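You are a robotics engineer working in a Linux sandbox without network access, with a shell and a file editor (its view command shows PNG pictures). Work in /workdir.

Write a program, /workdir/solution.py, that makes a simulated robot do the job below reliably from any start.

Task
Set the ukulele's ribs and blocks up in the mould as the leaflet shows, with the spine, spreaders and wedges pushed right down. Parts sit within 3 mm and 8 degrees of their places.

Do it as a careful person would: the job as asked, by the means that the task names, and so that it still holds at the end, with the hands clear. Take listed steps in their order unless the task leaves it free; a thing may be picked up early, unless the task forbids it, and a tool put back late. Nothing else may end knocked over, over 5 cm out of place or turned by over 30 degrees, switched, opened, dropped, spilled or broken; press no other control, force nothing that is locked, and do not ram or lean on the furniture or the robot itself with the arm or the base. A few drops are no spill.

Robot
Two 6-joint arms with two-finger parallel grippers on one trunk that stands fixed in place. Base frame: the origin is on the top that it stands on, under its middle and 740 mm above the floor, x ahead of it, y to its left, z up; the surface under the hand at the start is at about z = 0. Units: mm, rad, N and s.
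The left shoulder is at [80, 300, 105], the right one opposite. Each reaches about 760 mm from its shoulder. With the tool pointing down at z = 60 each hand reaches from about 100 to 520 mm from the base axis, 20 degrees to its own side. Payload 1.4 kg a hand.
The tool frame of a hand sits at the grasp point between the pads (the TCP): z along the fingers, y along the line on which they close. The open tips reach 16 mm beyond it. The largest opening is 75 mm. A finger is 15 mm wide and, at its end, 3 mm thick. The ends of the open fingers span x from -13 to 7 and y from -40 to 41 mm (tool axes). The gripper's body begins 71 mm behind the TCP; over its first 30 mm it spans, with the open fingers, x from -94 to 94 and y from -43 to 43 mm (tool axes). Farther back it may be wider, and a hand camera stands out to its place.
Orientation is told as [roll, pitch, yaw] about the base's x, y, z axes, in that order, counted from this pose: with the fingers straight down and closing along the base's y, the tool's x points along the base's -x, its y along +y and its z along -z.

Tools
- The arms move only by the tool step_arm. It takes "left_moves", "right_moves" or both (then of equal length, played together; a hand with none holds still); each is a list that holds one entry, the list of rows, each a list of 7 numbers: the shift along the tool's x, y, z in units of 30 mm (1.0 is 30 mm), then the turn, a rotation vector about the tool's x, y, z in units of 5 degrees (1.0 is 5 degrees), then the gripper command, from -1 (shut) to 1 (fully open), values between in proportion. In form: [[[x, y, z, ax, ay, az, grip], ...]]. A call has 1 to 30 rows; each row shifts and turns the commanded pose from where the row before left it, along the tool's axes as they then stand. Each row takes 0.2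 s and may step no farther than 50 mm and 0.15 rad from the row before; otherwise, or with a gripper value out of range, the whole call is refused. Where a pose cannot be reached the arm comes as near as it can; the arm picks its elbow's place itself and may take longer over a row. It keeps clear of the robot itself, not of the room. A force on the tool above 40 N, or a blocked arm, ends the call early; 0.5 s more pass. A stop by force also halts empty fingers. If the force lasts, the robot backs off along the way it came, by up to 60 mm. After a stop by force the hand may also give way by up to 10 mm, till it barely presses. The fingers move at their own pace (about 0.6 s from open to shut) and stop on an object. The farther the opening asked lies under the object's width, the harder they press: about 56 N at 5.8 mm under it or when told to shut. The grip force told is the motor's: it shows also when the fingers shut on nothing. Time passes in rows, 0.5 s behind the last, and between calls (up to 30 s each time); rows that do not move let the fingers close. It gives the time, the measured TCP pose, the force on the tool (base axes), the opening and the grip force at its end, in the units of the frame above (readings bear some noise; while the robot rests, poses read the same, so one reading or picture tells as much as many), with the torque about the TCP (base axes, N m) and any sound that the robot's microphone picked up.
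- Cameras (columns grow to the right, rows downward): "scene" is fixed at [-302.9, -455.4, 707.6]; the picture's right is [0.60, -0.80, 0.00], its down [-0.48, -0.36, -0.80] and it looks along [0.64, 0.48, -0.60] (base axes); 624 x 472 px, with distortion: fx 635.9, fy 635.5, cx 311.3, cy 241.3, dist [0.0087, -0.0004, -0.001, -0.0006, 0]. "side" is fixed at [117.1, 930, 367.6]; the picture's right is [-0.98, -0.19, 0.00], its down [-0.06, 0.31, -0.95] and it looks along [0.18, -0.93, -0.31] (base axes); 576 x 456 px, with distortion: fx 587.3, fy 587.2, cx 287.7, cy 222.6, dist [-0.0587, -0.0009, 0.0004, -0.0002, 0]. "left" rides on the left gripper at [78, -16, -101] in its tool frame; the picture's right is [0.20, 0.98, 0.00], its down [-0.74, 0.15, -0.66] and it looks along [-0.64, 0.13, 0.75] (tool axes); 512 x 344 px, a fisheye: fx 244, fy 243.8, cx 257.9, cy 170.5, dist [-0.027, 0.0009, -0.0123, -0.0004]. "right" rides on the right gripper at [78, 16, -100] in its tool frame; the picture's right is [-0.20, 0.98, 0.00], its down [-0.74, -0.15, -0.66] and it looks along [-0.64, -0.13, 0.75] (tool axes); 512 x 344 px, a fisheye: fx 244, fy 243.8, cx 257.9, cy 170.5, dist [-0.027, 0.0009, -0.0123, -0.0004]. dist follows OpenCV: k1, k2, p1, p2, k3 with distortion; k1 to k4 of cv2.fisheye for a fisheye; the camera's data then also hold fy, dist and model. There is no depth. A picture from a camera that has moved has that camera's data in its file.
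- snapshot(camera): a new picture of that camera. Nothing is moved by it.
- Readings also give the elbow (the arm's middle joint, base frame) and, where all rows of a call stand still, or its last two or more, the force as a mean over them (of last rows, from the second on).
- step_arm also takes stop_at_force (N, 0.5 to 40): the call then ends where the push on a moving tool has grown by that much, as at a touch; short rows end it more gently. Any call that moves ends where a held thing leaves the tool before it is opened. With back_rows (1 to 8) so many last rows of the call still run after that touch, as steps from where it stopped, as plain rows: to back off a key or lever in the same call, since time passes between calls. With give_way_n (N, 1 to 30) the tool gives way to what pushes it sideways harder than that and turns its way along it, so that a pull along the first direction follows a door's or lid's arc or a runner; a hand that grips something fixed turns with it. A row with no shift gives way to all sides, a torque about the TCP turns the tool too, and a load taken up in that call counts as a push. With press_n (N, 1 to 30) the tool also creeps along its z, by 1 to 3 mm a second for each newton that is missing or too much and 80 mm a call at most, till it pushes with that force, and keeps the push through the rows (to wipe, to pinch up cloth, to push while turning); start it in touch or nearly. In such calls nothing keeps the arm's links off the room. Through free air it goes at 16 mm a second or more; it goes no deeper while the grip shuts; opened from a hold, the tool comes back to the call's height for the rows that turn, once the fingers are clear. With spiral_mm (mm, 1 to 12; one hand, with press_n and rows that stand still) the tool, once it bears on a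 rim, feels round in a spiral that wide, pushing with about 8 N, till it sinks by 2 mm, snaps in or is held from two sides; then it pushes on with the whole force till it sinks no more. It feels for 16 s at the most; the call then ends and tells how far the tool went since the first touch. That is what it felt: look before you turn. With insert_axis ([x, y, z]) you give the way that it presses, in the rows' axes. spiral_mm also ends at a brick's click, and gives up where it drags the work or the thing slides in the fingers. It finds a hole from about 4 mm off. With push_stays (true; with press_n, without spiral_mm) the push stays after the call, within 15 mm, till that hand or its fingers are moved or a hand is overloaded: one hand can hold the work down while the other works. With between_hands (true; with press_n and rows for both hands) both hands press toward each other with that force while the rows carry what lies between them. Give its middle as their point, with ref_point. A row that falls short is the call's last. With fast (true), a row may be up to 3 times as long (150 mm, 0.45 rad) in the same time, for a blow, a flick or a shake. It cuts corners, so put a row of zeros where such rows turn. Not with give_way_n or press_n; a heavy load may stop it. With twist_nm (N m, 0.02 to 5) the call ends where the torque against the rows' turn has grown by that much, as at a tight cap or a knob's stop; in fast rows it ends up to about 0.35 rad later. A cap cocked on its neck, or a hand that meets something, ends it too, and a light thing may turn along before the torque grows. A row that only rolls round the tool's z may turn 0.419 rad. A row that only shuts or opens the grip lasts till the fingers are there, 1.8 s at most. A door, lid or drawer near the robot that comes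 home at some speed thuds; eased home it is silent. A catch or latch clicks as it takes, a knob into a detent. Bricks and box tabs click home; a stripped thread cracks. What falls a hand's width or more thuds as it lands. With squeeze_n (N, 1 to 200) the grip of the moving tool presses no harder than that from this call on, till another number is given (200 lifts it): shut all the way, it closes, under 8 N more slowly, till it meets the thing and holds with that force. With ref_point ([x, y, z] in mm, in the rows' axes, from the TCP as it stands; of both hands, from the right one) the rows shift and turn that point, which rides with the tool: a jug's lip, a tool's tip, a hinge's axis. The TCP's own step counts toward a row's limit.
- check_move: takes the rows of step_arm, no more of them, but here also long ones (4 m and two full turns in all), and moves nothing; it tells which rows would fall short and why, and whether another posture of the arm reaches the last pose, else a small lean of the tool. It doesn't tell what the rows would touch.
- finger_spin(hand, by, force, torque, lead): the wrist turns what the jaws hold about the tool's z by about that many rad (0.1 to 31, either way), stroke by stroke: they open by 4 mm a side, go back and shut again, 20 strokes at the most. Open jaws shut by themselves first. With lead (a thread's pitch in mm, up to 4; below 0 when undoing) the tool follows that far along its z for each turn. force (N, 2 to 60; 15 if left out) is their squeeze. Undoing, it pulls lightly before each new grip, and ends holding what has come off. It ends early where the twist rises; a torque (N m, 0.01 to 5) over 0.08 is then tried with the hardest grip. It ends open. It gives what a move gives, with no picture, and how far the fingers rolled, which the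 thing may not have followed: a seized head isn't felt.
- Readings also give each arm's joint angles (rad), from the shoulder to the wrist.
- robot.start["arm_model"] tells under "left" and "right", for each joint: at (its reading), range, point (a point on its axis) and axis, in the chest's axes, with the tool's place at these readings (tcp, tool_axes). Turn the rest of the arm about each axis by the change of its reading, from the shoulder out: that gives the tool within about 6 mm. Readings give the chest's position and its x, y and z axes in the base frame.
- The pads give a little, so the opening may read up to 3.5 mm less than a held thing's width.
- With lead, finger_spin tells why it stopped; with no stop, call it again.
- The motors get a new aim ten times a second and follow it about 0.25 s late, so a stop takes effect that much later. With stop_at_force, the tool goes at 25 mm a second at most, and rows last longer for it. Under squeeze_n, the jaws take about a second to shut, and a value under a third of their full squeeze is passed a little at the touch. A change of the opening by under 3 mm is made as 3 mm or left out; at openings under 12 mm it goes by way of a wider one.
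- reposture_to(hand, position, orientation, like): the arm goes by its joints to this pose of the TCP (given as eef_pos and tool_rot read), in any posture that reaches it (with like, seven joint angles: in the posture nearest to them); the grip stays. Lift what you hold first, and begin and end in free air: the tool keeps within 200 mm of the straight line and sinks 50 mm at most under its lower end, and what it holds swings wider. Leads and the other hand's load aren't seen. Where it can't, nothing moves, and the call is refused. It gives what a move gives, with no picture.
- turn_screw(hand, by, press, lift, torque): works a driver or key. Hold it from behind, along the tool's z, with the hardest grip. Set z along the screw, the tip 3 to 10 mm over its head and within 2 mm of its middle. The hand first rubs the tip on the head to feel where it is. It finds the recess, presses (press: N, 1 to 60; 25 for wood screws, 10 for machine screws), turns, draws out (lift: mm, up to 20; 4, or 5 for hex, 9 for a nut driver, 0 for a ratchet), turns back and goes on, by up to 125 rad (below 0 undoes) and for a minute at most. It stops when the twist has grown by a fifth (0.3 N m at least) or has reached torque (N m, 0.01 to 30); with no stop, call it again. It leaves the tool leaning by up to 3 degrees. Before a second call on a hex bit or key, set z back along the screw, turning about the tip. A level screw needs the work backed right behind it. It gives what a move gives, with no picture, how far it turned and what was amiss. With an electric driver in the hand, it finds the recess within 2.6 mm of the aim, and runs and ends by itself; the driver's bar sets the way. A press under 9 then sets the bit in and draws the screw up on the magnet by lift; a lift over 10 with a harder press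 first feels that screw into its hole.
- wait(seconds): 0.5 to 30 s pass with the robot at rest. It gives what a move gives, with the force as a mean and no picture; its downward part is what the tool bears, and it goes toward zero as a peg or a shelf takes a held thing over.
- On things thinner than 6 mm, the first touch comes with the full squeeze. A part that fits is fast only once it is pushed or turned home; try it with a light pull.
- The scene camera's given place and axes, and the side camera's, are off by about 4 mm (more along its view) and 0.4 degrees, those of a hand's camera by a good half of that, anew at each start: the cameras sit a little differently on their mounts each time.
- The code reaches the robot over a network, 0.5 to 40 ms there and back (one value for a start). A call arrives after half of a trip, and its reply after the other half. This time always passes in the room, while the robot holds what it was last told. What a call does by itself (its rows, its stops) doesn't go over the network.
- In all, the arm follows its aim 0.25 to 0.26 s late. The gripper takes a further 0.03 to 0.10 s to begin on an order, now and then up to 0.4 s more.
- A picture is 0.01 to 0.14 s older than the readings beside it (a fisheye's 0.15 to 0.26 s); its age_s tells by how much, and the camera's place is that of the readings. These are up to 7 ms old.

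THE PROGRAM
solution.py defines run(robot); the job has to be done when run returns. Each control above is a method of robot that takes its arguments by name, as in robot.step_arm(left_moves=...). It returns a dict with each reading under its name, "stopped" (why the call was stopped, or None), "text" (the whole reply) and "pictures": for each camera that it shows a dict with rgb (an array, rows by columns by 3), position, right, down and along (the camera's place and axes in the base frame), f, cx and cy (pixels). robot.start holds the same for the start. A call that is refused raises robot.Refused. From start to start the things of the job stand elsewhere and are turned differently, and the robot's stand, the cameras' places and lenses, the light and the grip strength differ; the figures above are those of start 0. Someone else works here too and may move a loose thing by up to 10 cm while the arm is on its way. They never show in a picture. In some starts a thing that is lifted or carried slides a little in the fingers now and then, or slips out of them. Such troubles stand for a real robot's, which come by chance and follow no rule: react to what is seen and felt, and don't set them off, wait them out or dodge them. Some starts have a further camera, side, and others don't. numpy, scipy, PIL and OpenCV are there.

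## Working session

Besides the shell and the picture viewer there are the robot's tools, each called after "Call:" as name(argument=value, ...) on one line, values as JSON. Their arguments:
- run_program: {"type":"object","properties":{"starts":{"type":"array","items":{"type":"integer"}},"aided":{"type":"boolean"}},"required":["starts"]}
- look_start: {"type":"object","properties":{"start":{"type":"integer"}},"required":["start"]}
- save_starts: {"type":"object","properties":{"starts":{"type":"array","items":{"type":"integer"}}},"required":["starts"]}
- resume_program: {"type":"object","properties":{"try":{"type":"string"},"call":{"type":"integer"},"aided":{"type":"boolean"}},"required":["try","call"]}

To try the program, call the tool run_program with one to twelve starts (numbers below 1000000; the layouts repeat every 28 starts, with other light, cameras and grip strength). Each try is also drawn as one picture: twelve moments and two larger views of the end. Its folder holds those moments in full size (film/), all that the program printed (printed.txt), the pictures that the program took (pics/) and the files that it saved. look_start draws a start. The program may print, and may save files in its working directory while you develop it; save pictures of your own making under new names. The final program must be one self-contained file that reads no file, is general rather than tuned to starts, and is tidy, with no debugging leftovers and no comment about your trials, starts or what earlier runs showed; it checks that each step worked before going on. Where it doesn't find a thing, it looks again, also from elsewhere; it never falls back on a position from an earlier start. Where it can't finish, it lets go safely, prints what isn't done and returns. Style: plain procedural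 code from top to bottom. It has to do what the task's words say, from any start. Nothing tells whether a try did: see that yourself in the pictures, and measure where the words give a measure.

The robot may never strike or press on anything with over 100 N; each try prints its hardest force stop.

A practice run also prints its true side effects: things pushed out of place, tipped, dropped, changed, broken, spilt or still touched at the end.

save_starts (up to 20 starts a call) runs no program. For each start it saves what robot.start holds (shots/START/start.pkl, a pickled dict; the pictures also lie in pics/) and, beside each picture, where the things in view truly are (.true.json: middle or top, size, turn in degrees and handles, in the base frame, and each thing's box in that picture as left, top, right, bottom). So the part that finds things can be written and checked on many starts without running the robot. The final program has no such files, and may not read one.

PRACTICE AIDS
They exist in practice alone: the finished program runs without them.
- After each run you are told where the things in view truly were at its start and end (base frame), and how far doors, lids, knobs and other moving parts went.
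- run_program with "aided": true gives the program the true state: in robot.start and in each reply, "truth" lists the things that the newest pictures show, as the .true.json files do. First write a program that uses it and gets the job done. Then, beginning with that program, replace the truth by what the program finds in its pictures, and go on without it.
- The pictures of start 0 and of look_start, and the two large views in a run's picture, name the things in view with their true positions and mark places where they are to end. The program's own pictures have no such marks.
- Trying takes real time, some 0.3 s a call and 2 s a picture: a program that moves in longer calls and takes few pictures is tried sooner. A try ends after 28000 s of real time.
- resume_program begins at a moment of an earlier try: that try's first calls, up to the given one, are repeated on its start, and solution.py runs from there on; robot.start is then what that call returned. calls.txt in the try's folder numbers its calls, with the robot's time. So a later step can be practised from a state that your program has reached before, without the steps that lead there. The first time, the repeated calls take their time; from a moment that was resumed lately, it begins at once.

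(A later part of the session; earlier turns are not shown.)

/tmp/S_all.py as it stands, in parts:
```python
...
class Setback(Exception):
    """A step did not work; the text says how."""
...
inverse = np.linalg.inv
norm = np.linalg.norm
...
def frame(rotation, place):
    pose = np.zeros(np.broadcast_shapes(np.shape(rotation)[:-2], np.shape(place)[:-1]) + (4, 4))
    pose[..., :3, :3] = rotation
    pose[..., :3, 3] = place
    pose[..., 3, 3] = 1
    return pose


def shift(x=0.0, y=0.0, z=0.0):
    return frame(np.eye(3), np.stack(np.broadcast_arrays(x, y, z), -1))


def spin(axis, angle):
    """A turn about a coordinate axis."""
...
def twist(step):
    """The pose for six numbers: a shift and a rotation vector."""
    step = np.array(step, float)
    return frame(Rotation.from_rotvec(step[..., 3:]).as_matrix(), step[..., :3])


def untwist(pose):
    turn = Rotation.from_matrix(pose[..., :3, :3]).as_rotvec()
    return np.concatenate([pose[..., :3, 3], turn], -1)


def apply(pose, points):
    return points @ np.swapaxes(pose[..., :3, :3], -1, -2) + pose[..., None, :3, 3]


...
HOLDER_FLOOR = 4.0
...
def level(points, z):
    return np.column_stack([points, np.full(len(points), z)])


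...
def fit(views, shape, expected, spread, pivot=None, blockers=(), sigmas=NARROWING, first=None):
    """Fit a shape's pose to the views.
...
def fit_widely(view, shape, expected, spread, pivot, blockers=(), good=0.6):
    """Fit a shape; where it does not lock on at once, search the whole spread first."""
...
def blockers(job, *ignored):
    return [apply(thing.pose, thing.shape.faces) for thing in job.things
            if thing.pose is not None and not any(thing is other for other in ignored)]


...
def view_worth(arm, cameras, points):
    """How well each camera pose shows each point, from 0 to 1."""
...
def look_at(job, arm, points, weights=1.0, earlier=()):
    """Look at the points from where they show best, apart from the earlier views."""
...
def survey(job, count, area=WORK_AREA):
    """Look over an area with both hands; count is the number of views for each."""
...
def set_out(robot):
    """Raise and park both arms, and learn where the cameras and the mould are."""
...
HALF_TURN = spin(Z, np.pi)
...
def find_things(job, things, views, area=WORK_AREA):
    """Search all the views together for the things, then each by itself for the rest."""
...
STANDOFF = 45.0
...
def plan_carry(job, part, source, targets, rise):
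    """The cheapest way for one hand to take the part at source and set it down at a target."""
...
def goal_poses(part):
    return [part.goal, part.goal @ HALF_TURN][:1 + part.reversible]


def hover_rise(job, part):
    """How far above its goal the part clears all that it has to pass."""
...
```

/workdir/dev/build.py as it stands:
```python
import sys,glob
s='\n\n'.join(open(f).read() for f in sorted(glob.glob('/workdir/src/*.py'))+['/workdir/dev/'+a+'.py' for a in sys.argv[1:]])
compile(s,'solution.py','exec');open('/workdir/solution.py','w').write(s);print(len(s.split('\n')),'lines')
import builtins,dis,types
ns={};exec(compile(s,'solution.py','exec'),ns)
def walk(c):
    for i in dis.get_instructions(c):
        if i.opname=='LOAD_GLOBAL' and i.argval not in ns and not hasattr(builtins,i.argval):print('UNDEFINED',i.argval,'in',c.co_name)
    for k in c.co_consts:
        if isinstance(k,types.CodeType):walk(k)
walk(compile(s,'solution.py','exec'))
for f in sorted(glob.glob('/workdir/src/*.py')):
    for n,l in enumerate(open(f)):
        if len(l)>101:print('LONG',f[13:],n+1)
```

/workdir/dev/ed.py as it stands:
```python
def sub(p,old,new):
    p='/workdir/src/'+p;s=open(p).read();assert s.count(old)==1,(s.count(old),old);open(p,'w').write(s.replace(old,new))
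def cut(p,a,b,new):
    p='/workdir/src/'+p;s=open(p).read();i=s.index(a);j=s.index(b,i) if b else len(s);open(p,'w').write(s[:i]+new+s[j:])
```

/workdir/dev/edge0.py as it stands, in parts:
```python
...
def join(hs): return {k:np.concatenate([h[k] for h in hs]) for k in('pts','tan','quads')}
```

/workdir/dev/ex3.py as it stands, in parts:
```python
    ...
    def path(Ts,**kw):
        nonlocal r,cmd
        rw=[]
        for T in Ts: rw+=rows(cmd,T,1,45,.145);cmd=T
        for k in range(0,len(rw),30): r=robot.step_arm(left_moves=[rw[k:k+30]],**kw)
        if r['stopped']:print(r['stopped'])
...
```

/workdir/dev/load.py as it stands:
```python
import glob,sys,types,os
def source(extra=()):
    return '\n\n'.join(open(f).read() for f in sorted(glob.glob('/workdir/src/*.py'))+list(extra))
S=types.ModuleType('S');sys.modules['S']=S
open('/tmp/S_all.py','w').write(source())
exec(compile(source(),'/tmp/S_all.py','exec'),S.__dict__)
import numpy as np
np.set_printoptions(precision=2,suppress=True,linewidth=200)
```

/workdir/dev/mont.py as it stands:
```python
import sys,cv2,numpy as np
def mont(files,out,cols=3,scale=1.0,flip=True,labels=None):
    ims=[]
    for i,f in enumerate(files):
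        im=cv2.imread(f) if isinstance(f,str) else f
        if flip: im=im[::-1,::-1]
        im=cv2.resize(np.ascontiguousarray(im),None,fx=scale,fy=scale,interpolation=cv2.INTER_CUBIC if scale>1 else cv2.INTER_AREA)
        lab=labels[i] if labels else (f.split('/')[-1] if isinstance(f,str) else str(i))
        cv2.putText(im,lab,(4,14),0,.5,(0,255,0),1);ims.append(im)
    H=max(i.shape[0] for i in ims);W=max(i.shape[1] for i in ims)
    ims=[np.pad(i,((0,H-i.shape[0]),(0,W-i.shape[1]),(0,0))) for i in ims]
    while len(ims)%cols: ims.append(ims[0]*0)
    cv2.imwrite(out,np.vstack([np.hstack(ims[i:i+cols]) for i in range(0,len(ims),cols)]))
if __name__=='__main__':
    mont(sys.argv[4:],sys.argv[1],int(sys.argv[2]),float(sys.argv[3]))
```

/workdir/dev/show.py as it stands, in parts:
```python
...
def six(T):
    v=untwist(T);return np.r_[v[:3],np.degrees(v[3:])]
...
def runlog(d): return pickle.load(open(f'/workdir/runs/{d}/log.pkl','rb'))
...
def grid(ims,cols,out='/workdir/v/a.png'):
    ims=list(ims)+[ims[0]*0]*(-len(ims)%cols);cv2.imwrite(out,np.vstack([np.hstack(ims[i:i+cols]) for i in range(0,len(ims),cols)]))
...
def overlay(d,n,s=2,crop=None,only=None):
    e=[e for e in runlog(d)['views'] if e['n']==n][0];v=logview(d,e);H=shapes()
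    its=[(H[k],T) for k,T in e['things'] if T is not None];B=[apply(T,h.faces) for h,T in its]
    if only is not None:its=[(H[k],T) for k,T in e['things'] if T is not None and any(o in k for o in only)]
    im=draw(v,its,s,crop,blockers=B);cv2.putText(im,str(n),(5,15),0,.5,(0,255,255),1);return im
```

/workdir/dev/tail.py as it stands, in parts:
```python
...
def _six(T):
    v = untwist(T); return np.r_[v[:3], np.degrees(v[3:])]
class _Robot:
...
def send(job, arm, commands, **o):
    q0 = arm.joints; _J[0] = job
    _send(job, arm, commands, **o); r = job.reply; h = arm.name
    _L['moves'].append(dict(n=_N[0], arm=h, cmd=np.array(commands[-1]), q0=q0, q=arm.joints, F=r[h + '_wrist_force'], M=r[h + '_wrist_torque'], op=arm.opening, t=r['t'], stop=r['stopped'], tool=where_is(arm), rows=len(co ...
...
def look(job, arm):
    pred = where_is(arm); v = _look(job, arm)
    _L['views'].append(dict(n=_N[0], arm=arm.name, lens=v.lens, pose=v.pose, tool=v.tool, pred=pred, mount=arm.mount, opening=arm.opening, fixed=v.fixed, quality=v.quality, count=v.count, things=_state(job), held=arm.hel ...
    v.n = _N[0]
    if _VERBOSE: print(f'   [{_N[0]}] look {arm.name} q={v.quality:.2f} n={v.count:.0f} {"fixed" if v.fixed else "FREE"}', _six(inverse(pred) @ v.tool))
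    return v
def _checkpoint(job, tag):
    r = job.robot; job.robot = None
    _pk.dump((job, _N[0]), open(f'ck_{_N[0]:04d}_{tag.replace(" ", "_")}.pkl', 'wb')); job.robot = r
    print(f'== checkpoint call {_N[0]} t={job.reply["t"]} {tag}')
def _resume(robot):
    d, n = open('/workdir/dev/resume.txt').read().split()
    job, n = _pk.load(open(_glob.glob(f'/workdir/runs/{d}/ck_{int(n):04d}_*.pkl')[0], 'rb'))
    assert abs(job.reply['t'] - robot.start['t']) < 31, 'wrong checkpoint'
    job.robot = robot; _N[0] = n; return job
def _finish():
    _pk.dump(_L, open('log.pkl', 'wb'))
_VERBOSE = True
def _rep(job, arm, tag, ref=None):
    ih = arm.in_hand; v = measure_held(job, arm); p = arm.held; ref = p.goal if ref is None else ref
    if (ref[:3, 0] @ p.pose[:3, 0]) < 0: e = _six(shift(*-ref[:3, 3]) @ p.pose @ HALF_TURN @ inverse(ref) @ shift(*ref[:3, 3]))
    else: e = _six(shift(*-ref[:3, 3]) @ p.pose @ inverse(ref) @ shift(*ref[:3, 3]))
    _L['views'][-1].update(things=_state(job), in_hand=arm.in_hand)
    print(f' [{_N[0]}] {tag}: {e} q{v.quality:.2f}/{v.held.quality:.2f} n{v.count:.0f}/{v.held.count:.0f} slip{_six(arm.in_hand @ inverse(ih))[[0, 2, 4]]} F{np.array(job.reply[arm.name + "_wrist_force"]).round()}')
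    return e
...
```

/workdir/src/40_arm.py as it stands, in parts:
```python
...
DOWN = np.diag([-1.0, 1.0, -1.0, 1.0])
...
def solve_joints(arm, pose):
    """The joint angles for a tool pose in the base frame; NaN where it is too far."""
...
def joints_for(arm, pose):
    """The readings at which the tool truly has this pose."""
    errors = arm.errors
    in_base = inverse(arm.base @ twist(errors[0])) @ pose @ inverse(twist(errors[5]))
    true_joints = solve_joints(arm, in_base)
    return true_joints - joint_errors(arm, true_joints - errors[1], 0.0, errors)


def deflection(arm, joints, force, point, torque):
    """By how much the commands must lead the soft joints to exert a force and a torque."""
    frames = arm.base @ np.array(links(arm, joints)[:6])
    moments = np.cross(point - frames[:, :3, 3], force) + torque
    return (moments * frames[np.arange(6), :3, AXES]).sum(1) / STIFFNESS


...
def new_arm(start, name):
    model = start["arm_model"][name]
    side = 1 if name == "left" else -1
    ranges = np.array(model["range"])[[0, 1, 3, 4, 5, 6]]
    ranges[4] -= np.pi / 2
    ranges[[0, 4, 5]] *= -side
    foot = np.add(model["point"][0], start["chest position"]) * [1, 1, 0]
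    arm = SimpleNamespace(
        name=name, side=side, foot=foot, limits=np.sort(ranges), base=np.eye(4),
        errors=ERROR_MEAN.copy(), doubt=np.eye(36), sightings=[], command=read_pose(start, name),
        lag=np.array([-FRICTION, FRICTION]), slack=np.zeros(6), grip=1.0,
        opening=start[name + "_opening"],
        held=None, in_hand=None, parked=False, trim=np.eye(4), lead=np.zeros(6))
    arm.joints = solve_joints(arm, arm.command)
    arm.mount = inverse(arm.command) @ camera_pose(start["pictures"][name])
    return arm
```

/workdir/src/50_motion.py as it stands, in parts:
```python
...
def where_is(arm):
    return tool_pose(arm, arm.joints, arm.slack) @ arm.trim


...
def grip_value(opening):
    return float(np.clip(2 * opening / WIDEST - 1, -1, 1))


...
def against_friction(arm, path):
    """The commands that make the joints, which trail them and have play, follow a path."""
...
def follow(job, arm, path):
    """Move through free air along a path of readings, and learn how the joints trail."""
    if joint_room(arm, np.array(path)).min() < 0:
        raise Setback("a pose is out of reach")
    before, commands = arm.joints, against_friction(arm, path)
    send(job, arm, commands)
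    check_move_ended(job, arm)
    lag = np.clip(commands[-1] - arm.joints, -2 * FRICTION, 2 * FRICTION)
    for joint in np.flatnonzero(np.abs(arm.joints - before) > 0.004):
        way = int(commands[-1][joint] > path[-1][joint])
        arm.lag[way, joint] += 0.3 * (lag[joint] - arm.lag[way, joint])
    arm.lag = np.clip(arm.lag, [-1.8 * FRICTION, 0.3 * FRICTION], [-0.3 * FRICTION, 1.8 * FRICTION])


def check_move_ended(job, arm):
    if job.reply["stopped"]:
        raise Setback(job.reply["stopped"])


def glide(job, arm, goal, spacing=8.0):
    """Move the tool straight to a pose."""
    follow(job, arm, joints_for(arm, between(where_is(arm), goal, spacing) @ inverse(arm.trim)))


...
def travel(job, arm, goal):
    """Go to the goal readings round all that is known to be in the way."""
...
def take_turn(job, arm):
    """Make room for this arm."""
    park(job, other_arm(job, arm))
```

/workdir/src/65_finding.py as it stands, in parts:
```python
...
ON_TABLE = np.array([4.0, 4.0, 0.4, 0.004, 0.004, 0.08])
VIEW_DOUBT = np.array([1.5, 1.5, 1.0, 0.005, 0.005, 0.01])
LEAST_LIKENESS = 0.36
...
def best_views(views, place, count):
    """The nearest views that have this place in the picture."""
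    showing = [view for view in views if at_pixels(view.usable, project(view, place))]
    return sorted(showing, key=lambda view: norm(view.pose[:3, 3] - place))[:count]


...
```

```bash
cd /workdir && cat > src/75_handling.py <<'EOF'
# ---------------------------------------------------------------------------------------------
# Taking, carrying and letting go
# ---------------------------------------------------------------------------------------------

FRESH_GRIP = np.array([2.0, 0.3, 0.8, 0.006, 0.005, 0.015])
FIRM_GRIP = np.array([0.3, 0.1, 0.3, 0.002, 0.002, 0.003])
SLIPPED_GRIP = np.array([4.0, 0.3, 5.0, 0.008, 0.08, 0.015])
NEAR_LAST_SEEN = np.array([3.0, 3.0, 1.0, 0.006, 0.006, 0.04])


def present_command(arm):
    return solve_joints(arm, arm.command)


def set_fingers(job, arm, opening):
    arm.grip = grip_value(opening)
    send(job, arm, [present_command(arm)] * 3)


def measure_held(job, arm, spread):
    """Look where the part lies in the hand."""
    part, view = arm.held, look(job, arm)
    found = fit_widely(view, part.shape, part.pose, spread, view.tool, blockers(job, part), 0.5)
    view.held = found
    part.pose, arm.in_hand = found.pose, inverse(view.tool) @ found.pose
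    return view


def take(job, part, plan):
    arm = plan.arm
    take_turn(job, arm)
    arm.grip = grip_value(plan.opening)
    travel(job, arm, joints_for(arm, shift(z=STANDOFF) @ part.pose @ plan.hold))
    view = look(job, arm)
    found = fit_widely(view, part.shape, part.pose, NEAR_LAST_SEEN, part.pose, blockers(job, part))
    part.pose = found.pose
    glide(job, arm, shift(z=STANDOFF - 10) @ part.pose @ plan.hold, 5.0)
    glide(job, arm, part.pose @ plan.hold, 5.0)
    set_fingers(job, arm, 0.0)
    off = untwist(inverse(part.pose @ plan.hold) @ look(job, arm).tool) * [1, 0, 1, 0, 1, 0]
    arm.held, arm.in_hand = part, inverse(plan.hold @ twist(off))
    measure_held(job, arm, FRESH_GRIP)
    glide(job, arm, shift(z=STANDOFF) @ where_is(arm), 6.0)


def bring_to(job, arm, pose, spacing=4.0):
    """Move the held part straight to a pose."""
    glide(job, arm, pose @ inverse(arm.in_hand), spacing)


def push(job, arm, steps, rows=3):
    """Lead the held part softly through steps of a pose, a force and a torque on it."""
    commands = [present_command(arm)]
    for pose, force, torque in steps:
        joints = joints_for(arm, pose @ inverse(arm.trim @ arm.in_hand))
        aim = joints + deflection(arm, joints, force, pose[:3, 3], torque)
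        commands += list(np.linspace(commands[-1], aim, rows + 1)[1:])
    if np.isnan(commands).any():
        raise Setback("a pose is out of reach")
    send(job, arm, np.clip(commands[1:] + commands[-1:], *arm.limits.T))
    check_move_ended(job, arm)
    arm.held.pose = where_is(arm) @ arm.in_hand
EOF
python3 - <<'EOF'
import sys;sys.path.insert(0,'/workdir/dev')
from ed import *
sub('40_arm.py',", trim=np.eye(4), lead=np.zeros(6))",", trim=np.eye(4))")
sub('50_motion.py','''    before, commands = arm.joints, against_friction(arm, path)
    send(job, arm, commands)''','''    before, commands = arm.joints, against_friction(arm, path)
    send(job, arm, commands + commands[-1:])''')
s=open('/workdir/dev/tail.py').read()
s=s[:s.index('def _rep(')]+'''
def _err(P, ref):
    if (ref[:3, 0] @ P[:3, 0]) < 0: P = P @ HALF_TURN
    return _six(shift(*-ref[:3, 3]) @ P @ inverse(ref) @ shift(*ref[:3, 3]))
def _fmt(e): return ' '.join(f'{v:5.1f}' for v in e)
def _pos(job, arm, tag, ref=None, probe=False):
    v = look(job, arm); p = arm.held; ref = p.goal if ref is None else ref; e = _err(p.pose, ref); x = ''
    if probe:
        f = fit([v], p.shape, p.pose, SLIPPED_GRIP, v.tool, blockers(job, p)); x = f' | free {_fmt(_err(f.pose, ref))} q{f.quality:.2f} n{f.count:.0f}'
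    print(f' [{_N[0]}] {tag:9s}{_fmt(e)} q{v.quality:.2f}{"" if v.fixed else "FREE"} F{np.array(job.reply[arm.name + "_wrist_force"]).round().astype(int)}{x}')
    return e
'''
open('/workdir/dev/tail.py','w').write(s)
EOF
cat > dev/exlib.py <<'EOF'
def AT(G,x=0,y=0,z=0,roll=0,pitch=0,yaw=0):
    return shift(*(G[:3,3]+[x,y,z]))@spin(X,np.radians(roll))@spin(Y,np.radians(pitch))@spin(Z,np.radians(yaw))@frame(G[:3,:3],np.zeros(3))
def P(job,arm,*steps,rows=3):push(job,arm,[(s[0],s[1],s[2] if len(s)>2 else (0,0,0)) for s in steps],rows)
def steer(job,arm,pose,tag,tol=1.0,n=3):
    for k in range(n):
        bring_to(job,arm,pose);_pos(job,arm,tag,probe=k==0);e=_err(arm.held.pose,pose)
        if np.abs(e[:2]).max()<tol:break
def fetch(job,p):
    plan=job.plan=plan_carry(job,p,p.pose,goal_poses(p),hover_rise(job,p));arm=plan.arm
    print('*',p.name,arm.name,f'cost {plan.cost:.1f} rise {plan.rise:.0f} tool',_six(plan.target@plan.hold@inverse(DOWN)).round())
    take(job,p,plan);print('  opening',arm.opening,'inhand',_fmt(_six(arm.in_hand@plan.hold)))
    travel(job,arm,joints_for(arm,shift(z=plan.rise)@plan.target@inverse(arm.in_hand)))
    _pos(job,arm,'hover',probe=True);_checkpoint(job,p.name+' hover');return arm,plan.target
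def release(job,arm,G):
    p=arm.held;P(job,arm,(p.pose,(0,0,0)));_pos(job,arm,'relaxed',probe=True);set_fingers(job,arm,job.plan.width+8);arm.held=None;glide(job,arm,shift(z=40)@where_is(arm))
    v=look(job,arm);f=fit([v],p.shape,p.pose,(2,2,2,.02,.02,.02),blockers=blockers(job,p));print('  final',round(f.quality,2),round(f.count),_fmt(_err(f.pose,G)));p.pose=f.pose;p.seated=True
    _checkpoint(job,p.name+' done')
def play(job,arm,G,f=4,down=-3):
    for F in((f,0,down),(-f,0,down),(0,f,down),(0,-f,down)):P(job,arm,(G,F),(G,F));_pos(job,arm,str(F[:2]))
def begin(robot):
    job=set_out(robot);views=survey(job,5);find_things(job,job.parts[:8]+job.holders,views)
    for h,w in zip(sorted(job.holders,key=lambda h:-h.pose[1,3]),job.parts[8:]):w.pose=shift(*h.pose[:2,3],4)
    _checkpoint(job,'found');return job
def rib(job,arm,G):
    s=np.sign(G[1,3]);first=not any(p.seated for p in job.parts);y=(-5 if first else .5)*s
    steer(job,arm,AT(G,y=y if first else 2.5*s,z=60),'high',1.5)
    steer(job,arm,AT(G,y=y,z=39),'gate')
    bring_to(job,arm,AT(G,y=y,z=32));e=_pos(job,arm,'in?')
    for k in range(3):
        if e[2]<34:break
        T=AT(G,y=y,z=34);a=3+k
        P(job,arm,(T,(0,0,-6)),(T,(a,0,-6)),(T,(-a,0,-6)),(T,(0,0,-6)));e=_pos(job,arm,'wiggle')
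    P(job,arm,*[(AT(G,y=y*z/24,z=z),(0,0,-6)) for z in(24,12,0)]);_pos(job,arm,'down')
    P(job,arm,(G,(0,4*s,-8)),(G,(0,4*s,-8)));_pos(job,arm,'wall')
EOF
cat > dev/ex11.py <<'EOF'
def run(robot):
    robot=_Robot(robot);globals()['_VERBOSE']=False
    try:
        job=begin(robot)
        for p in job.parts[:2]:
            arm,G=fetch(job,p);rib(job,arm,G);release(job,arm,G)
        fetch(job,job.parts[2])
    finally:_finish()
EOF
python3 dev/build.py tail exlib ex11
```

```text
1538 lines
```

Call:
run_program(starts=[2])

```text
start 2: the program crashed; ended at 171 s after 65 calls; force stops 0; side effects: none; picture: runs/016_start2/film.png
truly, at the start (base frame, mm): bent mahogany rib middle [310.0, -160.0, 28.0], turned -90.0 degrees; bent mahogany rib middle [310.0, 200.0, 28.0], turned 90.0 degrees; wide neck block middle [155.0, -135.0, 36.0], turned -117.0 degrees; narrow tail block middle [123.0, 49.0, 36.0], turned 175.0 degrees; notched spine middle [368.0, -305.0, 20.0], turned 80.0 degrees; long spreader middle [379.0, 308.0, 24.0], turned -31.0 degrees; short spreader middle [101.0, -144.0, 24.0], turned 98.0 degrees; medium spreader middle [211.0, 294.0, 24.0], turned -9.0 degrees; walnut wedge middle [375.0, -132.0, 48.0], turned 0.0 degrees; walnut wedge middle [375.0, 172.0, 48.0], turned 0.0 degrees; brass saddle middle [278.0, 356.0, 7.0], turned -90.0 degrees; silver bridge bar middle [387.0, 440.0, 6.0], turned 0.0 degrees; black tailpiece middle [330.0, 440.0, 6.0], turned 0.0 degrees; brass saddle middle [278.0, 404.0, 7.0], turned -90.0 degrees; brass thumb nut middle [228.0, 358.0, 5.0], turned -90.0 degrees; brass saddle middle [278.0, 452.0, 7.0], turned -90.0 degrees
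truly, at the end (base frame, mm): bent mahogany rib middle [310.0, -160.0, 28.0], turned -90.0 degrees; bent mahogany rib middle [324.0, 182.0, 28.0], turned 92.0 degrees; wide neck block middle [155.0, -135.0, 36.0], turned -117.0 degrees; narrow tail block middle [123.0, 49.0, 36.0], turned 175.0 degrees; notched spine middle [368.0, -305.0, 20.0], turned 80.0 degrees; long spreader middle [379.0, 308.0, 24.0], turned -31.0 degrees; short spreader middle [101.0, -144.0, 24.0], turned 98.0 degrees; medium spreader middle [211.0, 294.0, 24.0], turned -9.0 degrees; walnut wedge middle [375.0, -132.0, 48.0], turned 0.0 degrees; walnut wedge middle [375.0, 172.0, 48.0], turned 0.0 degrees; brass saddle middle [278.0, 356.0, 7.0], turned -90.0 degrees; large volume potentiometer middle [139.0, -535.0, 18.0], turned -90.0 degrees; large volume potentiometer middle [69.0, -535.0, 18.0], turned -90.0 degrees; blue tone potentiometer middle [209.0, -535.0, 18.0], turned -90.0 degrees; brass thumb nut middle [228.0, 358.0, 5.0], turned -90.0 degrees; brass saddle middle [278.0, 404.0, 7.0], turned -90.0 degrees
== checkpoint call 56 t=128.3 found
* left rib left cost 2.2 rise 46 tool [ 10.  54.  73.  -1.  -8. -19.]
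   [65] STOP stopped in row 9 (left hand): the held thing left the tool; the commanded pose is now the measured one
Traceback (most recent call last):
  File "solution.py", line 1535, in run
    arm,G=fetch(job,p);rib(job,arm,G);release(job,arm,G)
          ~~~~~^^^^^^^
  File "solution.py", line 1504, in fetch
    take(job,p,plan);print('  opening',arm.opening,'inhand',_fmt(_six(arm.in_hand@plan.hold)))
    ~~~~^^^^^^^^^^^^
  File "solution.py", line 1416, in take
    glide(job, arm, shift(z=STANDOFF) @ where_is(arm), 6.0)
    ~~~~~^^^^^^^^^^^^^^^^^^^^^^^^^^^^^^^^^^^^^^^^^^^^^^^^^^
  File "solution.py", line 830, in glide
    follow(job, arm, joints_for(arm, between(where_is(arm), goal, spacing) @ inverse(arm.trim)))
    ~~~~~~^^^^^^^^^^^^^^^^^^^^^^^^^^^^^^^^^^^^^^^^^^^^^^^^^^^^^^^^^^^^^^^^^^^^^^^^^^^^^^^^^^^^^^
  File "solution.py", line 815, in follow
    check_move_ended(job, arm)
    ~~~~~~~~~~~~~~~~^^^^^^^^^^
  File "solution.py", line 825, in check_move_ended
    raise Setback(job.reply["stopped"])
<run_path>.Setback: stopped in row 9 (left hand): the held thing left the tool; the commanded pose is now the measured one
```

```bash
cd /workdir && tail -10 runs/016_start2/calls.txt | cut -c1-100; python3 - <<'EOF'
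import sys;sys.path.insert(0,'/workdir/dev')
from show import *
d='016_start2';L=runlog(d);ns=[e['n'] for e in L['views']][-3:]
grid([overlay(d,n,1,only=['rib','mould']) for n in ns]+[cv2.resize(cv2.imread(sorted(glob.glob(f'runs/{d}/film/*.png'))[-1]),(512,344))],2)
for m in L['moves'][-5:]:print(m['n'],m['op'],m['F'],six(m['tool']@inverse(DOWN)))
EOF
```

```text
56 128.3 s snapshot
57 159.0 s step_arm
58 163.8 s step_arm
59 163.8 s snapshot
60 165.2 s step_arm
61 167.5 s step_arm
62 168.8 s step_arm
63 168.8 s snapshot
64 169.0 s snapshot
65 171.4 s step_arm
58 23.0 [-4.0, 1.4, -1.4] [ 12.41 192.02 104.51  -1.47  -8.04 -18.96]
60 23.0 [1.6, -0.1, 2.1] [  9.64 192.38  94.24  -1.38  -7.94 -19.09]
61 23.0 [0.2, -1.9, 2.3] [  8.61 193.17  58.46  -1.26  -7.99 -18.62]
62 2.2 [-0.5, -0.4, 4.1] [  8.8  193.32  58.36  -1.26  -8.   -18.37]
65 0.0 [0.4, -0.1, -2.5] [  8.24 193.28  99.79  -1.04  -7.06 -17.41]
```

View /workdir/v/a.png

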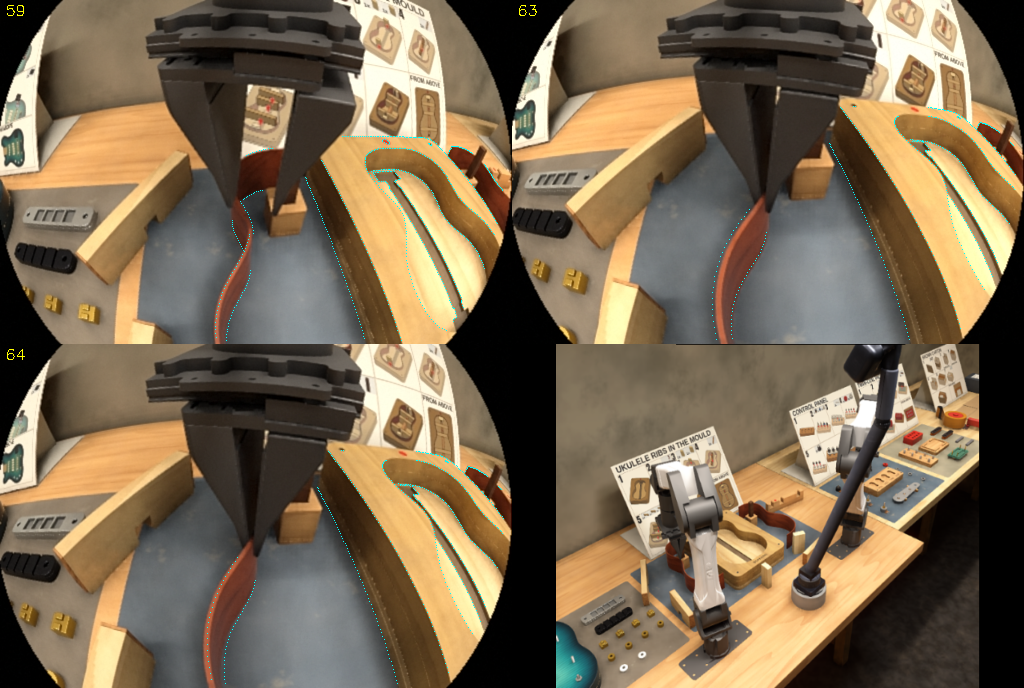

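```bash
cd /workdir && ls runs/016_start2/film; cat runs/016_start2/printed.txt | head -5; grep -n "" runs/016_start2/calls.txt | tail -3; ls runs/016_start2
```

```text
00_0s.png
01_15s.png
02_21s.png
03_30s.png
04_47s.png
05_63s.png
06_74s.png
07_89s.png
08_107s.png
09_120s.png
10_159s.png
11_171s.png
== checkpoint call 56 t=128.3 found
* left rib left cost 2.2 rise 46 tool [ 10.  54.  73.  -1.  -8. -19.]
   [65] STOP stopped in row 9 (left hand): the held thing left the tool; the commanded pose is now the measured one
Traceback (most recent call last):
63:63 168.8 s snapshot
64:64 169.0 s snapshot
65:65 171.4 s step_arm
calls.txt
ck_0056_found.pkl
film
film.png
log.pkl
pics
printed.txt
solution.py
```

View /workdir/runs/016_start2/film.png

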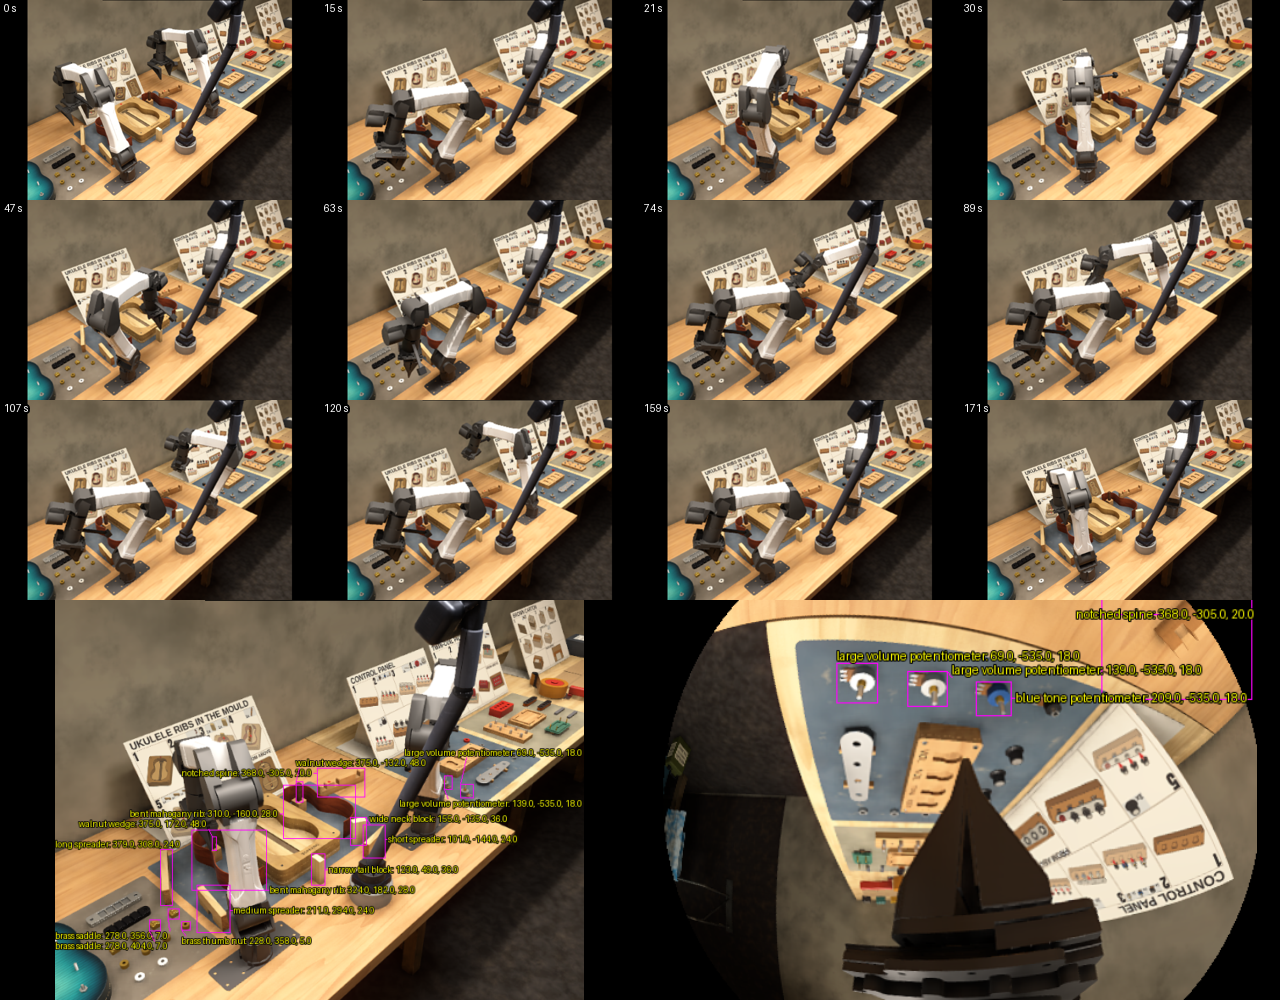

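```bash
cd /workdir
cat >> src/65_finding.py <<'EOF'


def find_wedges(job, views):
    """Each holder has a wedge standing in it, either way round."""
    wedges = [part for part in job.parts if part.kind == "wedge"]
    for wedge, holder in zip(wedges, job.holders):
        if wedge.pose is None and holder.pose is not None:
            poses = [holder.pose @ shift(z=HOLDER_FLOOR) @ spin(Z, yaw) for yaw in (0, np.pi / 2)]
            shown = best_views(views, holder.pose[:3, 3] + [0, 0, 70], 5)
            fits = [fit(shown, wedge.shape, pose, IN_HOLDER, blockers=blockers(job))
                    for pose in poses]
            best = max(fits, key=lambda found: found.quality)
            if best.quality > 0.3:
                wedge.pose = best.pose


def look_around(job, place, count):
    """Views of the table round a place, by the nearer hand."""
    arm = min(job.arms, key=lambda arm: norm(apply(arm.base, arm.foot[None]) - place))
    spots = level(place[:2] + list(itertools.product(range(-100, 101, 25), repeat=2)), 30)
    need, views = np.exp(-(norm(spots[:, :2] - place[:2], axis=1) / 120) ** 2), []
    for _ in range(count):
        views.append(look_at(job, arm, spots, need, views))
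        need *= 1 - 0.5 * view_worth(arm, views[-1].pose[None], spots)[0]
    return views


def lose(thing):
    if thing.pose is not None:
        thing.last_place, thing.pose = thing.pose[:3, 3], None


def find_again(job, part):
    """Search for a part round the place where it last was, and then everywhere."""
    place = part.last_place
    area = np.array([place[:2] - 200, place[:2] + 200])
    find_things(job, [part], look_around(job, place, 4), area)
    if part.pose is None:
        find_things(job, [part], survey(job, 6))
    if part.pose is None:
        raise Setback(f"the {part.name} was not found")
EOF
python3 - <<'EOF'
import sys;sys.path.insert(0,'/workdir/dev')
from ed import *
sub('65_finding.py','VIEW_DOUBT =','IN_HOLDER = np.array([1.5, 1.5, 0.5, 0.02, 0.02, 0.06])\nVIEW_DOUBT =')
s=open('/workdir/dev/exlib.py').read()
s=s.replace("    take(job,p,plan);print(","""    try:take(job,p,plan)
    except Setback as e:
        print('  setback',e);arm.held=None;lose(p);glide(job,arm,shift(z=30)@where_is(arm));find_again(job,p);print('  found',_fmt(_six(p.pose)),p.likeness);return fetch(job,p)
    print(""")
open('/workdir/dev/exlib.py','w').write(s)
EOF
sed -i 's/job=begin(robot)/job=_resume(robot)/' dev/ex11.py; echo "016_start2 56" > dev/resume.txt; python3 dev/build.py tail exlib ex11
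```

```text
1583 lines
```

Call:
resume_program(try="016_start2", call=56)

```text
start 2: the program crashed; ended at 250 s after 85 calls; force stops 0; side effects: none; picture: runs/017_start2/film.png
truly, at the start (base frame, mm): bent mahogany rib middle [310.0, -160.0, 28.0], turned -90.0 degrees; bent mahogany rib middle [310.0, 200.0, 28.0], turned 90.0 degrees; wide neck block middle [155.0, -135.0, 36.0], turned -117.0 degrees; narrow tail block middle [123.0, 49.0, 36.0], turned 175.0 degrees; notched spine middle [368.0, -305.0, 20.0], turned 80.0 degrees; long spreader middle [379.0, 308.0, 24.0], turned -31.0 degrees; short spreader middle [101.0, -144.0, 24.0], turned 98.0 degrees; medium spreader middle [211.0, 294.0, 24.0], turned -9.0 degrees; walnut wedge middle [375.0, -132.0, 48.0], turned 0.0 degrees; walnut wedge middle [375.0, 172.0, 48.0], turned 0.0 degrees; brass saddle middle [278.0, 356.0, 7.0], turned -90.0 degrees; silver bridge bar middle [387.0, 440.0, 6.0], turned 0.0 degrees; black tailpiece middle [330.0, 440.0, 6.0], turned 0.0 degrees; brass saddle middle [278.0, 404.0, 7.0], turned -90.0 degrees; brass thumb nut middle [228.0, 358.0, 5.0], turned -90.0 degrees; brass saddle middle [278.0, 452.0, 7.0], turned -90.0 degrees
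truly, at the end (base frame, mm): 
4  4 -2]
 [92] in?        0.5  -3.9  32.3   0.3  -0.0  -0.2 q0.85 F[ 4 -2  1]
 [94] down       0.1  -1.7   1.9   0.4  -0.2  -0.2 q0.86 F[ 1 -2  8]
 [96] wall       0.3  -0.4   1.3   0.7  -0.3  -0.1 q0.85 F[-1 -4  8]
 [98] relaxed    0.4  -0.4   1.1   0.6  -0.3  -0.2 q0.85 F[1 0 2] | free   0.1  -0.2   1.4   0.5  -0.6  -0.8 q0.70 n62
  final 0.76 85   0.4  -0.6   0.8   0.6  -0.3  -1.4
== checkpoint call 101 t=196.1 left rib done
* right rib right cost 2.3 rise 66 tool [ 10. -54.  71.   1.  -8.  19.]
  opening 2.4 inhand  -0.8  -0.1  -0.5   0.9  -0.6  -1.5
 [112] hover      2.6  11.4  79.8   1.9  -0.2  -1.2 q0.79 F[-3 -3 -1] | free   2.6  10.7  79.0   1.4  -0.4  -0.4 q0.73 n59
== checkpoint call 112 t=219.4 right rib hover
 [114] high       3.1  -0.3  61.2   0.3   1.1  -0.7 q0.82 F[5 5 2] | free   3.5  -0.8  59.9  -0.2   0.8   0.3 q0.73 n60
 [116] high       4.1   0.8  58.6   0.4   0.9  -0.5 q0.81 F[5 4 2]
 [118] high       3.2   2.4  58.8   0.4   0.9  -0.2 q0.80 F[4 3 2]
 [120] gate       1.6   5.9  39.5   0.3   1.1  -1.4 q0.77 F[4 3 2] | free   1.5   5.2  39.3  -0.0   0.6  -0.7 q0.71 n59
 [122] gate       2.1   6.2  38.7   0.4   0.8  -0.6 q0.77 F[6 3 3]
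 [124] gate       2.5   6.8  38.2   0.5   0.7  -0.3 q0.79 F[5 4 3]
 [126] in?        2.7   6.9  36.6   1.1   0.1  -0.2 q0.78 F[5 3 5]
 [128] wiggle     7.0   7.8  35.2   1.1  -0.8  -0.4 q0.77 F[-3 -2  2]
 [130] wiggle     7.7   8.2  34.9   1.2  -0.9  -0.5 q0.77 F[-3 -3  1]
 [132] wiggle     1.1   7.1  35.5   1.0   0.5  -0.7 q0.75 F[-4 -3  2]
 [134] down      -6.0   6.2  22.4   1.3   0.6  -1.4 q0.60 F[ 1  0 15]
 [136] wall      -6.3   6.2  22.0   1.5   0.5  -1.5 q0.60 F[-1  0 14]
 [138] relaxed   -2.8  11.9  26.5   2.5   0.3  -1.8 q0.60 F[-3 -3 -2] | free   3.5  14.4  24.5   5.4  -7.4  -2.0 q0.66 n61
  final 0.46 92  -4.1  12.7  25.5   3.5   0.8  -3.1
== checkpoint call 141 t=250.0 right rib done
Traceback (most recent call last):
  File "solution.py", line 1581, in run
    fetch(job,job.parts[2])
    ~~~~~^^^^^^^^^^^^^^^^^^
  File "solution.py", line 1544, in fetch
    plan=job.plan=plan_carry(job,p,p.pose,goal_poses(p),hover_rise(job,p));arm=plan.arm
                                                                               ^^^^^^^^
AttributeError: 'NoneType' object has no attribute 'arm'
```

```bash
cd /workdir && head -32 runs/017_start2/printed.txt | cut -c1-170; python3 - <<'EOF'
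import sys;sys.path.insert(0,'/workdir/dev')
from show import *
d='017_start2'
grid([overlay(d,n,1,only=['rib','mould']) for n in (112,118,120,124)],2)
for m in runlog(d)['moves']:
    if 110<m['n']<127:print(m['n'],m['rows'],(m['cmd']-m['q'])*1000,(m['q']-m['q0'])*1000,m['F'],m['M'])
EOF
```

```text
* left rib left cost 2.2 rise 46 tool [ 10.  54.  73.  -1.  -8. -19.]
   [65] STOP stopped in row 9 (left hand): the held thing left the tool; the commanded pose is now the measured one
  setback stopped in row 9 (left hand): the held thing left the tool; the commanded pose is now the measured one
  found   9.7 171.1   0.2   0.0  -0.0  -5.9 0.7371092972705479
* left rib left cost 2.2 rise 46 tool [ 10.  54.  73.  -1.  -8. -19.]
  opening 2.1 inhand   1.6   0.2   0.1   0.3   0.6   2.6
 [84] hover      2.3  -2.4  50.0  -0.1  -0.5   0.5 q0.83 F[-1  2 -2] | free   3.2  -1.7  49.1   0.5  -1.0  -0.8 q0.74 n62
== checkpoint call 84 t=180.8 left rib hover
 [86] high       0.6  -4.2  58.9  -0.0  -0.2   0.5 q0.84 F[-3  5 -3] | free   1.6  -3.4  57.8   0.6  -0.6  -0.7 q0.74 n62
 [88] gate      -0.8  -3.8  37.8   0.2   0.2  -0.5 q0.84 F[-1  2  0] | free  -0.3  -2.8  37.3   0.9   0.0  -1.6 q0.76 n62
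 [90] gate      -0.2  -5.3  37.3  -0.0   0.2   0.1 q0.85 F[-4  4 -2]
 [92] in?        0.5  -3.9  32.3   0.3  -0.0  -0.2 q0.85 F[ 4 -2  1]
 [94] down       0.1  -1.7   1.9   0.4  -0.2  -0.2 q0.86 F[ 1 -2  8]
 [96] wall       0.3  -0.4   1.3   0.7  -0.3  -0.1 q0.85 F[-1 -4  8]
 [98] relaxed    0.4  -0.4   1.1   0.6  -0.3  -0.2 q0.85 F[1 0 2] | free   0.1  -0.2   1.4   0.5  -0.6  -0.8 q0.70 n62
  final 0.76 85   0.4  -0.6   0.8   0.6  -0.3  -1.4
== checkpoint call 101 t=196.1 left rib done
* right rib right cost 2.3 rise 66 tool [ 10. -54.  71.   1.  -8.  19.]
  opening 2.4 inhand  -0.8  -0.1  -0.5   0.9  -0.6  -1.5
 [112] hover      2.6  11.4  79.8   1.9  -0.2  -1.2 q0.79 F[-3 -3 -1] | free   2.6  10.7  79.0   1.4  -0.4  -0.4 q0.73 n59
== checkpoint call 112 t=219.4 right rib hover
 [114] high       3.1  -0.3  61.2   0.3   1.1  -0.7 q0.82 F[5 5 2] | free   3.5  -0.8  59.9  -0.2   0.8   0.3 q0.73 n60
 [116] high       4.1   0.8  58.6   0.4   0.9  -0.5 q0.81 F[5 4 2]
 [118] high       3.2   2.4  58.8   0.4   0.9  -0.2 q0.80 F[4 3 2]
 [120] gate       1.6   5.9  39.5   0.3   1.1  -1.4 q0.77 F[4 3 2] | free   1.5   5.2  39.3  -0.0   0.6  -0.7 q0.71 n59
 [122] gate       2.1   6.2  38.7   0.4   0.8  -0.6 q0.77 F[6 3 3]
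 [124] gate       2.5   6.8  38.2   0.5   0.7  -0.3 q0.79 F[5 4 3]
 [126] in?        2.7   6.9  36.6   1.1   0.1  -0.2 q0.78 F[5 3 5]
 [128] wiggle     7.0   7.8  35.2   1.1  -0.8  -0.4 q0.77 F[-3 -2  2]
 [130] wiggle     7.7   8.2  34.9   1.2  -0.9  -0.5 q0.77 F[-3 -3  1]
 [132] wiggle     1.1   7.1  35.5   1.0   0.5  -0.7 q0.75 F[-4 -3  2]
 [134] down      -6.0   6.2  22.4   1.3   0.6  -1.4 q0.60 F[ 1  0 15]
111 15 [  7.73   2.57  55.11 -10.67  51.18  -2.2 ] [ 310.39  301.17 -618.32  268.19   32.85  346.57] [-2.9, -3.1, -1.0] [0.08, -0.05, 0.02]
113 7 [ -1.88 -53.24  70.65 -54.35  46.92 -27.99] [-22.4   -2.16  76.23 -45.52   0.6  -30.08] [4.6, 4.9, 1.9] [-0.05, 0.11, 0.01]
115 3 [ 13.84 -52.86  62.31 -46.59  45.88 -25.08] [  6.84   0.11  11.43 -13.29  -1.6   -2.19] [4.8, 3.5, 2.0] [-0.02, 0.05, -0.03]
117 3 [ 12.35 -53.91  68.11 -48.39  44.07 -23.78] [ 4.73 -0.2  -0.5   0.7  -0.03 -0.27] [4.3, 3.2, 2.5] [-0.01, 0.04, -0.03]
119 7 [  9.7  -55.17  75.49 -55.37  44.48  -6.57] [  8.    -1.45  80.19 -76.96  -0.14  30.99] [4.3, 2.7, 1.8] [-0.03, 0.08, 0.06]
121 3 [  9.46 -54.73  74.57 -51.84  42.   -33.21] [  1.25  -2.14   5.08  -7.41   0.66 -15.89] [5.7, 3.1, 3.0] [-0.03, -0.01, -0.1]
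123 3 [  7.67 -52.02  68.38 -43.92  41.71 -34.07] [ 1.32 -2.85  5.88 -7.06  0.55 -2.84] [4.7, 3.9, 2.6] [0.01, 0.03, -0.06]
125 4 [  6.86 -37.37  67.93 -43.91  42.78 -32.9 ] [  0.81 -16.55  30.63 -28.38   0.24   0.19] [5.4, 2.9, 4.8] [0.01, -0.14, -0.09]
```

View /workdir/v/a.png

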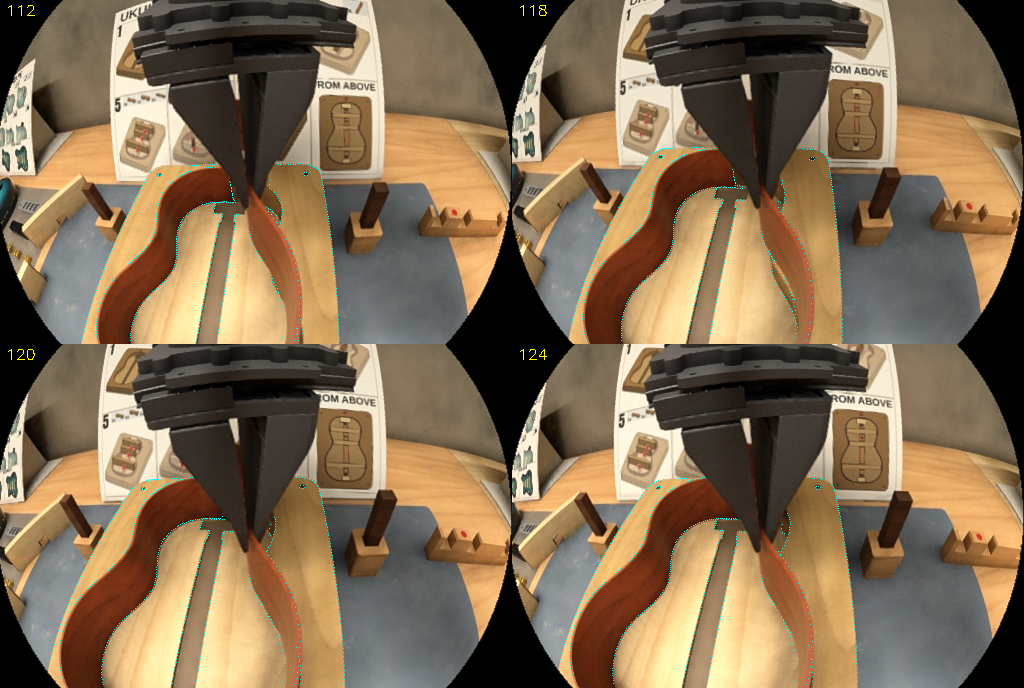

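```bash
cd /workdir && python3 - <<'EOF'
import sys;sys.path.insert(0,'/workdir/dev')
from show import *
for d in('016_start2','017_start2'):
  for m in runlog(d)['moves'][-12 if d<'017' else 0:]:
    if m['n']<112 and (d>'017' and m['n']>63 or m['n']<58):print(m['n'],m['arm'][0],((m['cmd']-m['q'])*1000).round(),np.sign(m['q']-m['q0']).astype(int))
EOF
```

```text
42 r [  5. -16. -25.  21.  16. -18.] [ 1 -1 -1  1  1 -1]
45 r [ -9. -19.  17.  19. -20. -13.] [-1 -1  1  1 -1 -1]
48 r [  0.  12. -14.  13.  17. -24.] [ 1  1 -1  1  1 -1]
50 r [ -1.  -4.  14. -28. -22.   7.] [ 1 -1  1 -1 -1  1]
53 r [ -6.  30. -25. -27. -12. -15.] [-1  1 -1 -1  1 -1]
55 r [  5. -13.  21.  21.  19.  13.] [ 1 -1  1  1  1  1]
57 r [-23.   8. -14. -31. -26. -28.] [-1  1 -1 -1 -1 -1]
57 r [-17.   6. -15. -34. -20. -25.] [-1  1 -1 -1 -1 -1]
65 l [  8. -25. -21.  22.  13.  11.] [-1 -1 -1  1 -1 -1]
66 l [ -1. -18. -17.  20.  -0.  -2.] [ 1 -1 -1  1  1  1]
67 l [  3. -12.  19. -29.   9. -16.] [ 1 -1  1 -1  1 -1]
69 l [  5.  14. -25.  22. -17.  14.] [ 1  1 -1  1 -1  1]
71 l [-11.  19. -28.  25. -17.  15.] [-1  1 -1  1 -1  1]
73 l [  5. -11.  17. -25.  14. -24.] [ 1 -1  1 -1  1 -1]
75 l [  7.  15. -17.  20. -15.  11.] [ 1  1 -1  1 -1  1]
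77 l [  8.  14.  21. -21. -15. -15.] [ 1  1  1 -1 -1 -1]
78 l [  7.  23.  18. -23. -15. -13.] [ 1  1  1 -1 -1 -1]
79 l [  5.  22.  17. -21. -12.  -1.] [ 1  1  1 -1 -1 -1]
82 l [  3. -27. -14.  15.  -9.   0.] [ 1 -1 -1  1 -1 -1]
83 l [ -7.  17.  -0.  11. -13. -16.] [-1  1 -1  1 -1 -1]
85 l [-11.  24. -27.  23.  18. -10.] [-1  1 -1  1  1 -1]
87 l [ -9.  17.  15. -22.  13.  11.] [-1  1  1 -1  1  1]
89 l [ -8.  16. -22. -18. -20. -16.] [-1  1 -1 -1 -1 -1]
91 l [ -8. -17.  18. -23. -12.  10.] [ 1 -1  1 -1 -1  1]
93 l [  7.  19.  35. -30.  -5.   5.] [ 1  1  1 -1 -1 -1]
95 l [ 19.  33.  45.  41. -74.  27.] [ 1 -1  1  1 -1  1]
97 l [ 1.  1. -2.  5. -4. -4.] [-1 -1  1 -1  1 -1]
99 l [-0.  1. -3.  6. -4. -3.] [ 1 -1  1 -1 -1 -1]
100 l [  0. -28. -18.  19.  -4.  -4.] [-1 -1 -1  1 -1  1]
102 l [ 12. -14.  20.  16.  13.  13.] [ 1 -1  1  1  1  1]
103 r [  3.   6.  -7. -34.  38. -10.] [ 1  1 -1 -1 -1  1]
105 r [  1. -20.  30. -34.  54. -35.] [ 1 -1  1 -1  1 -1]
106 r [-18.   4.  30. -37.  56. -40.] [-1  1  1 -1  1  1]
107 r [-19.   3.  31. -36.  52. -39.] [ 1  1 -1 -1  1 -1]
110 r [-10. -40.  -4.  10.  29. -20.] [-1 -1 -1  1 -1 -1]
111 r [  8.   3.  55. -11.  51.  -2.] [ 1  1 -1  1  1  1]
```

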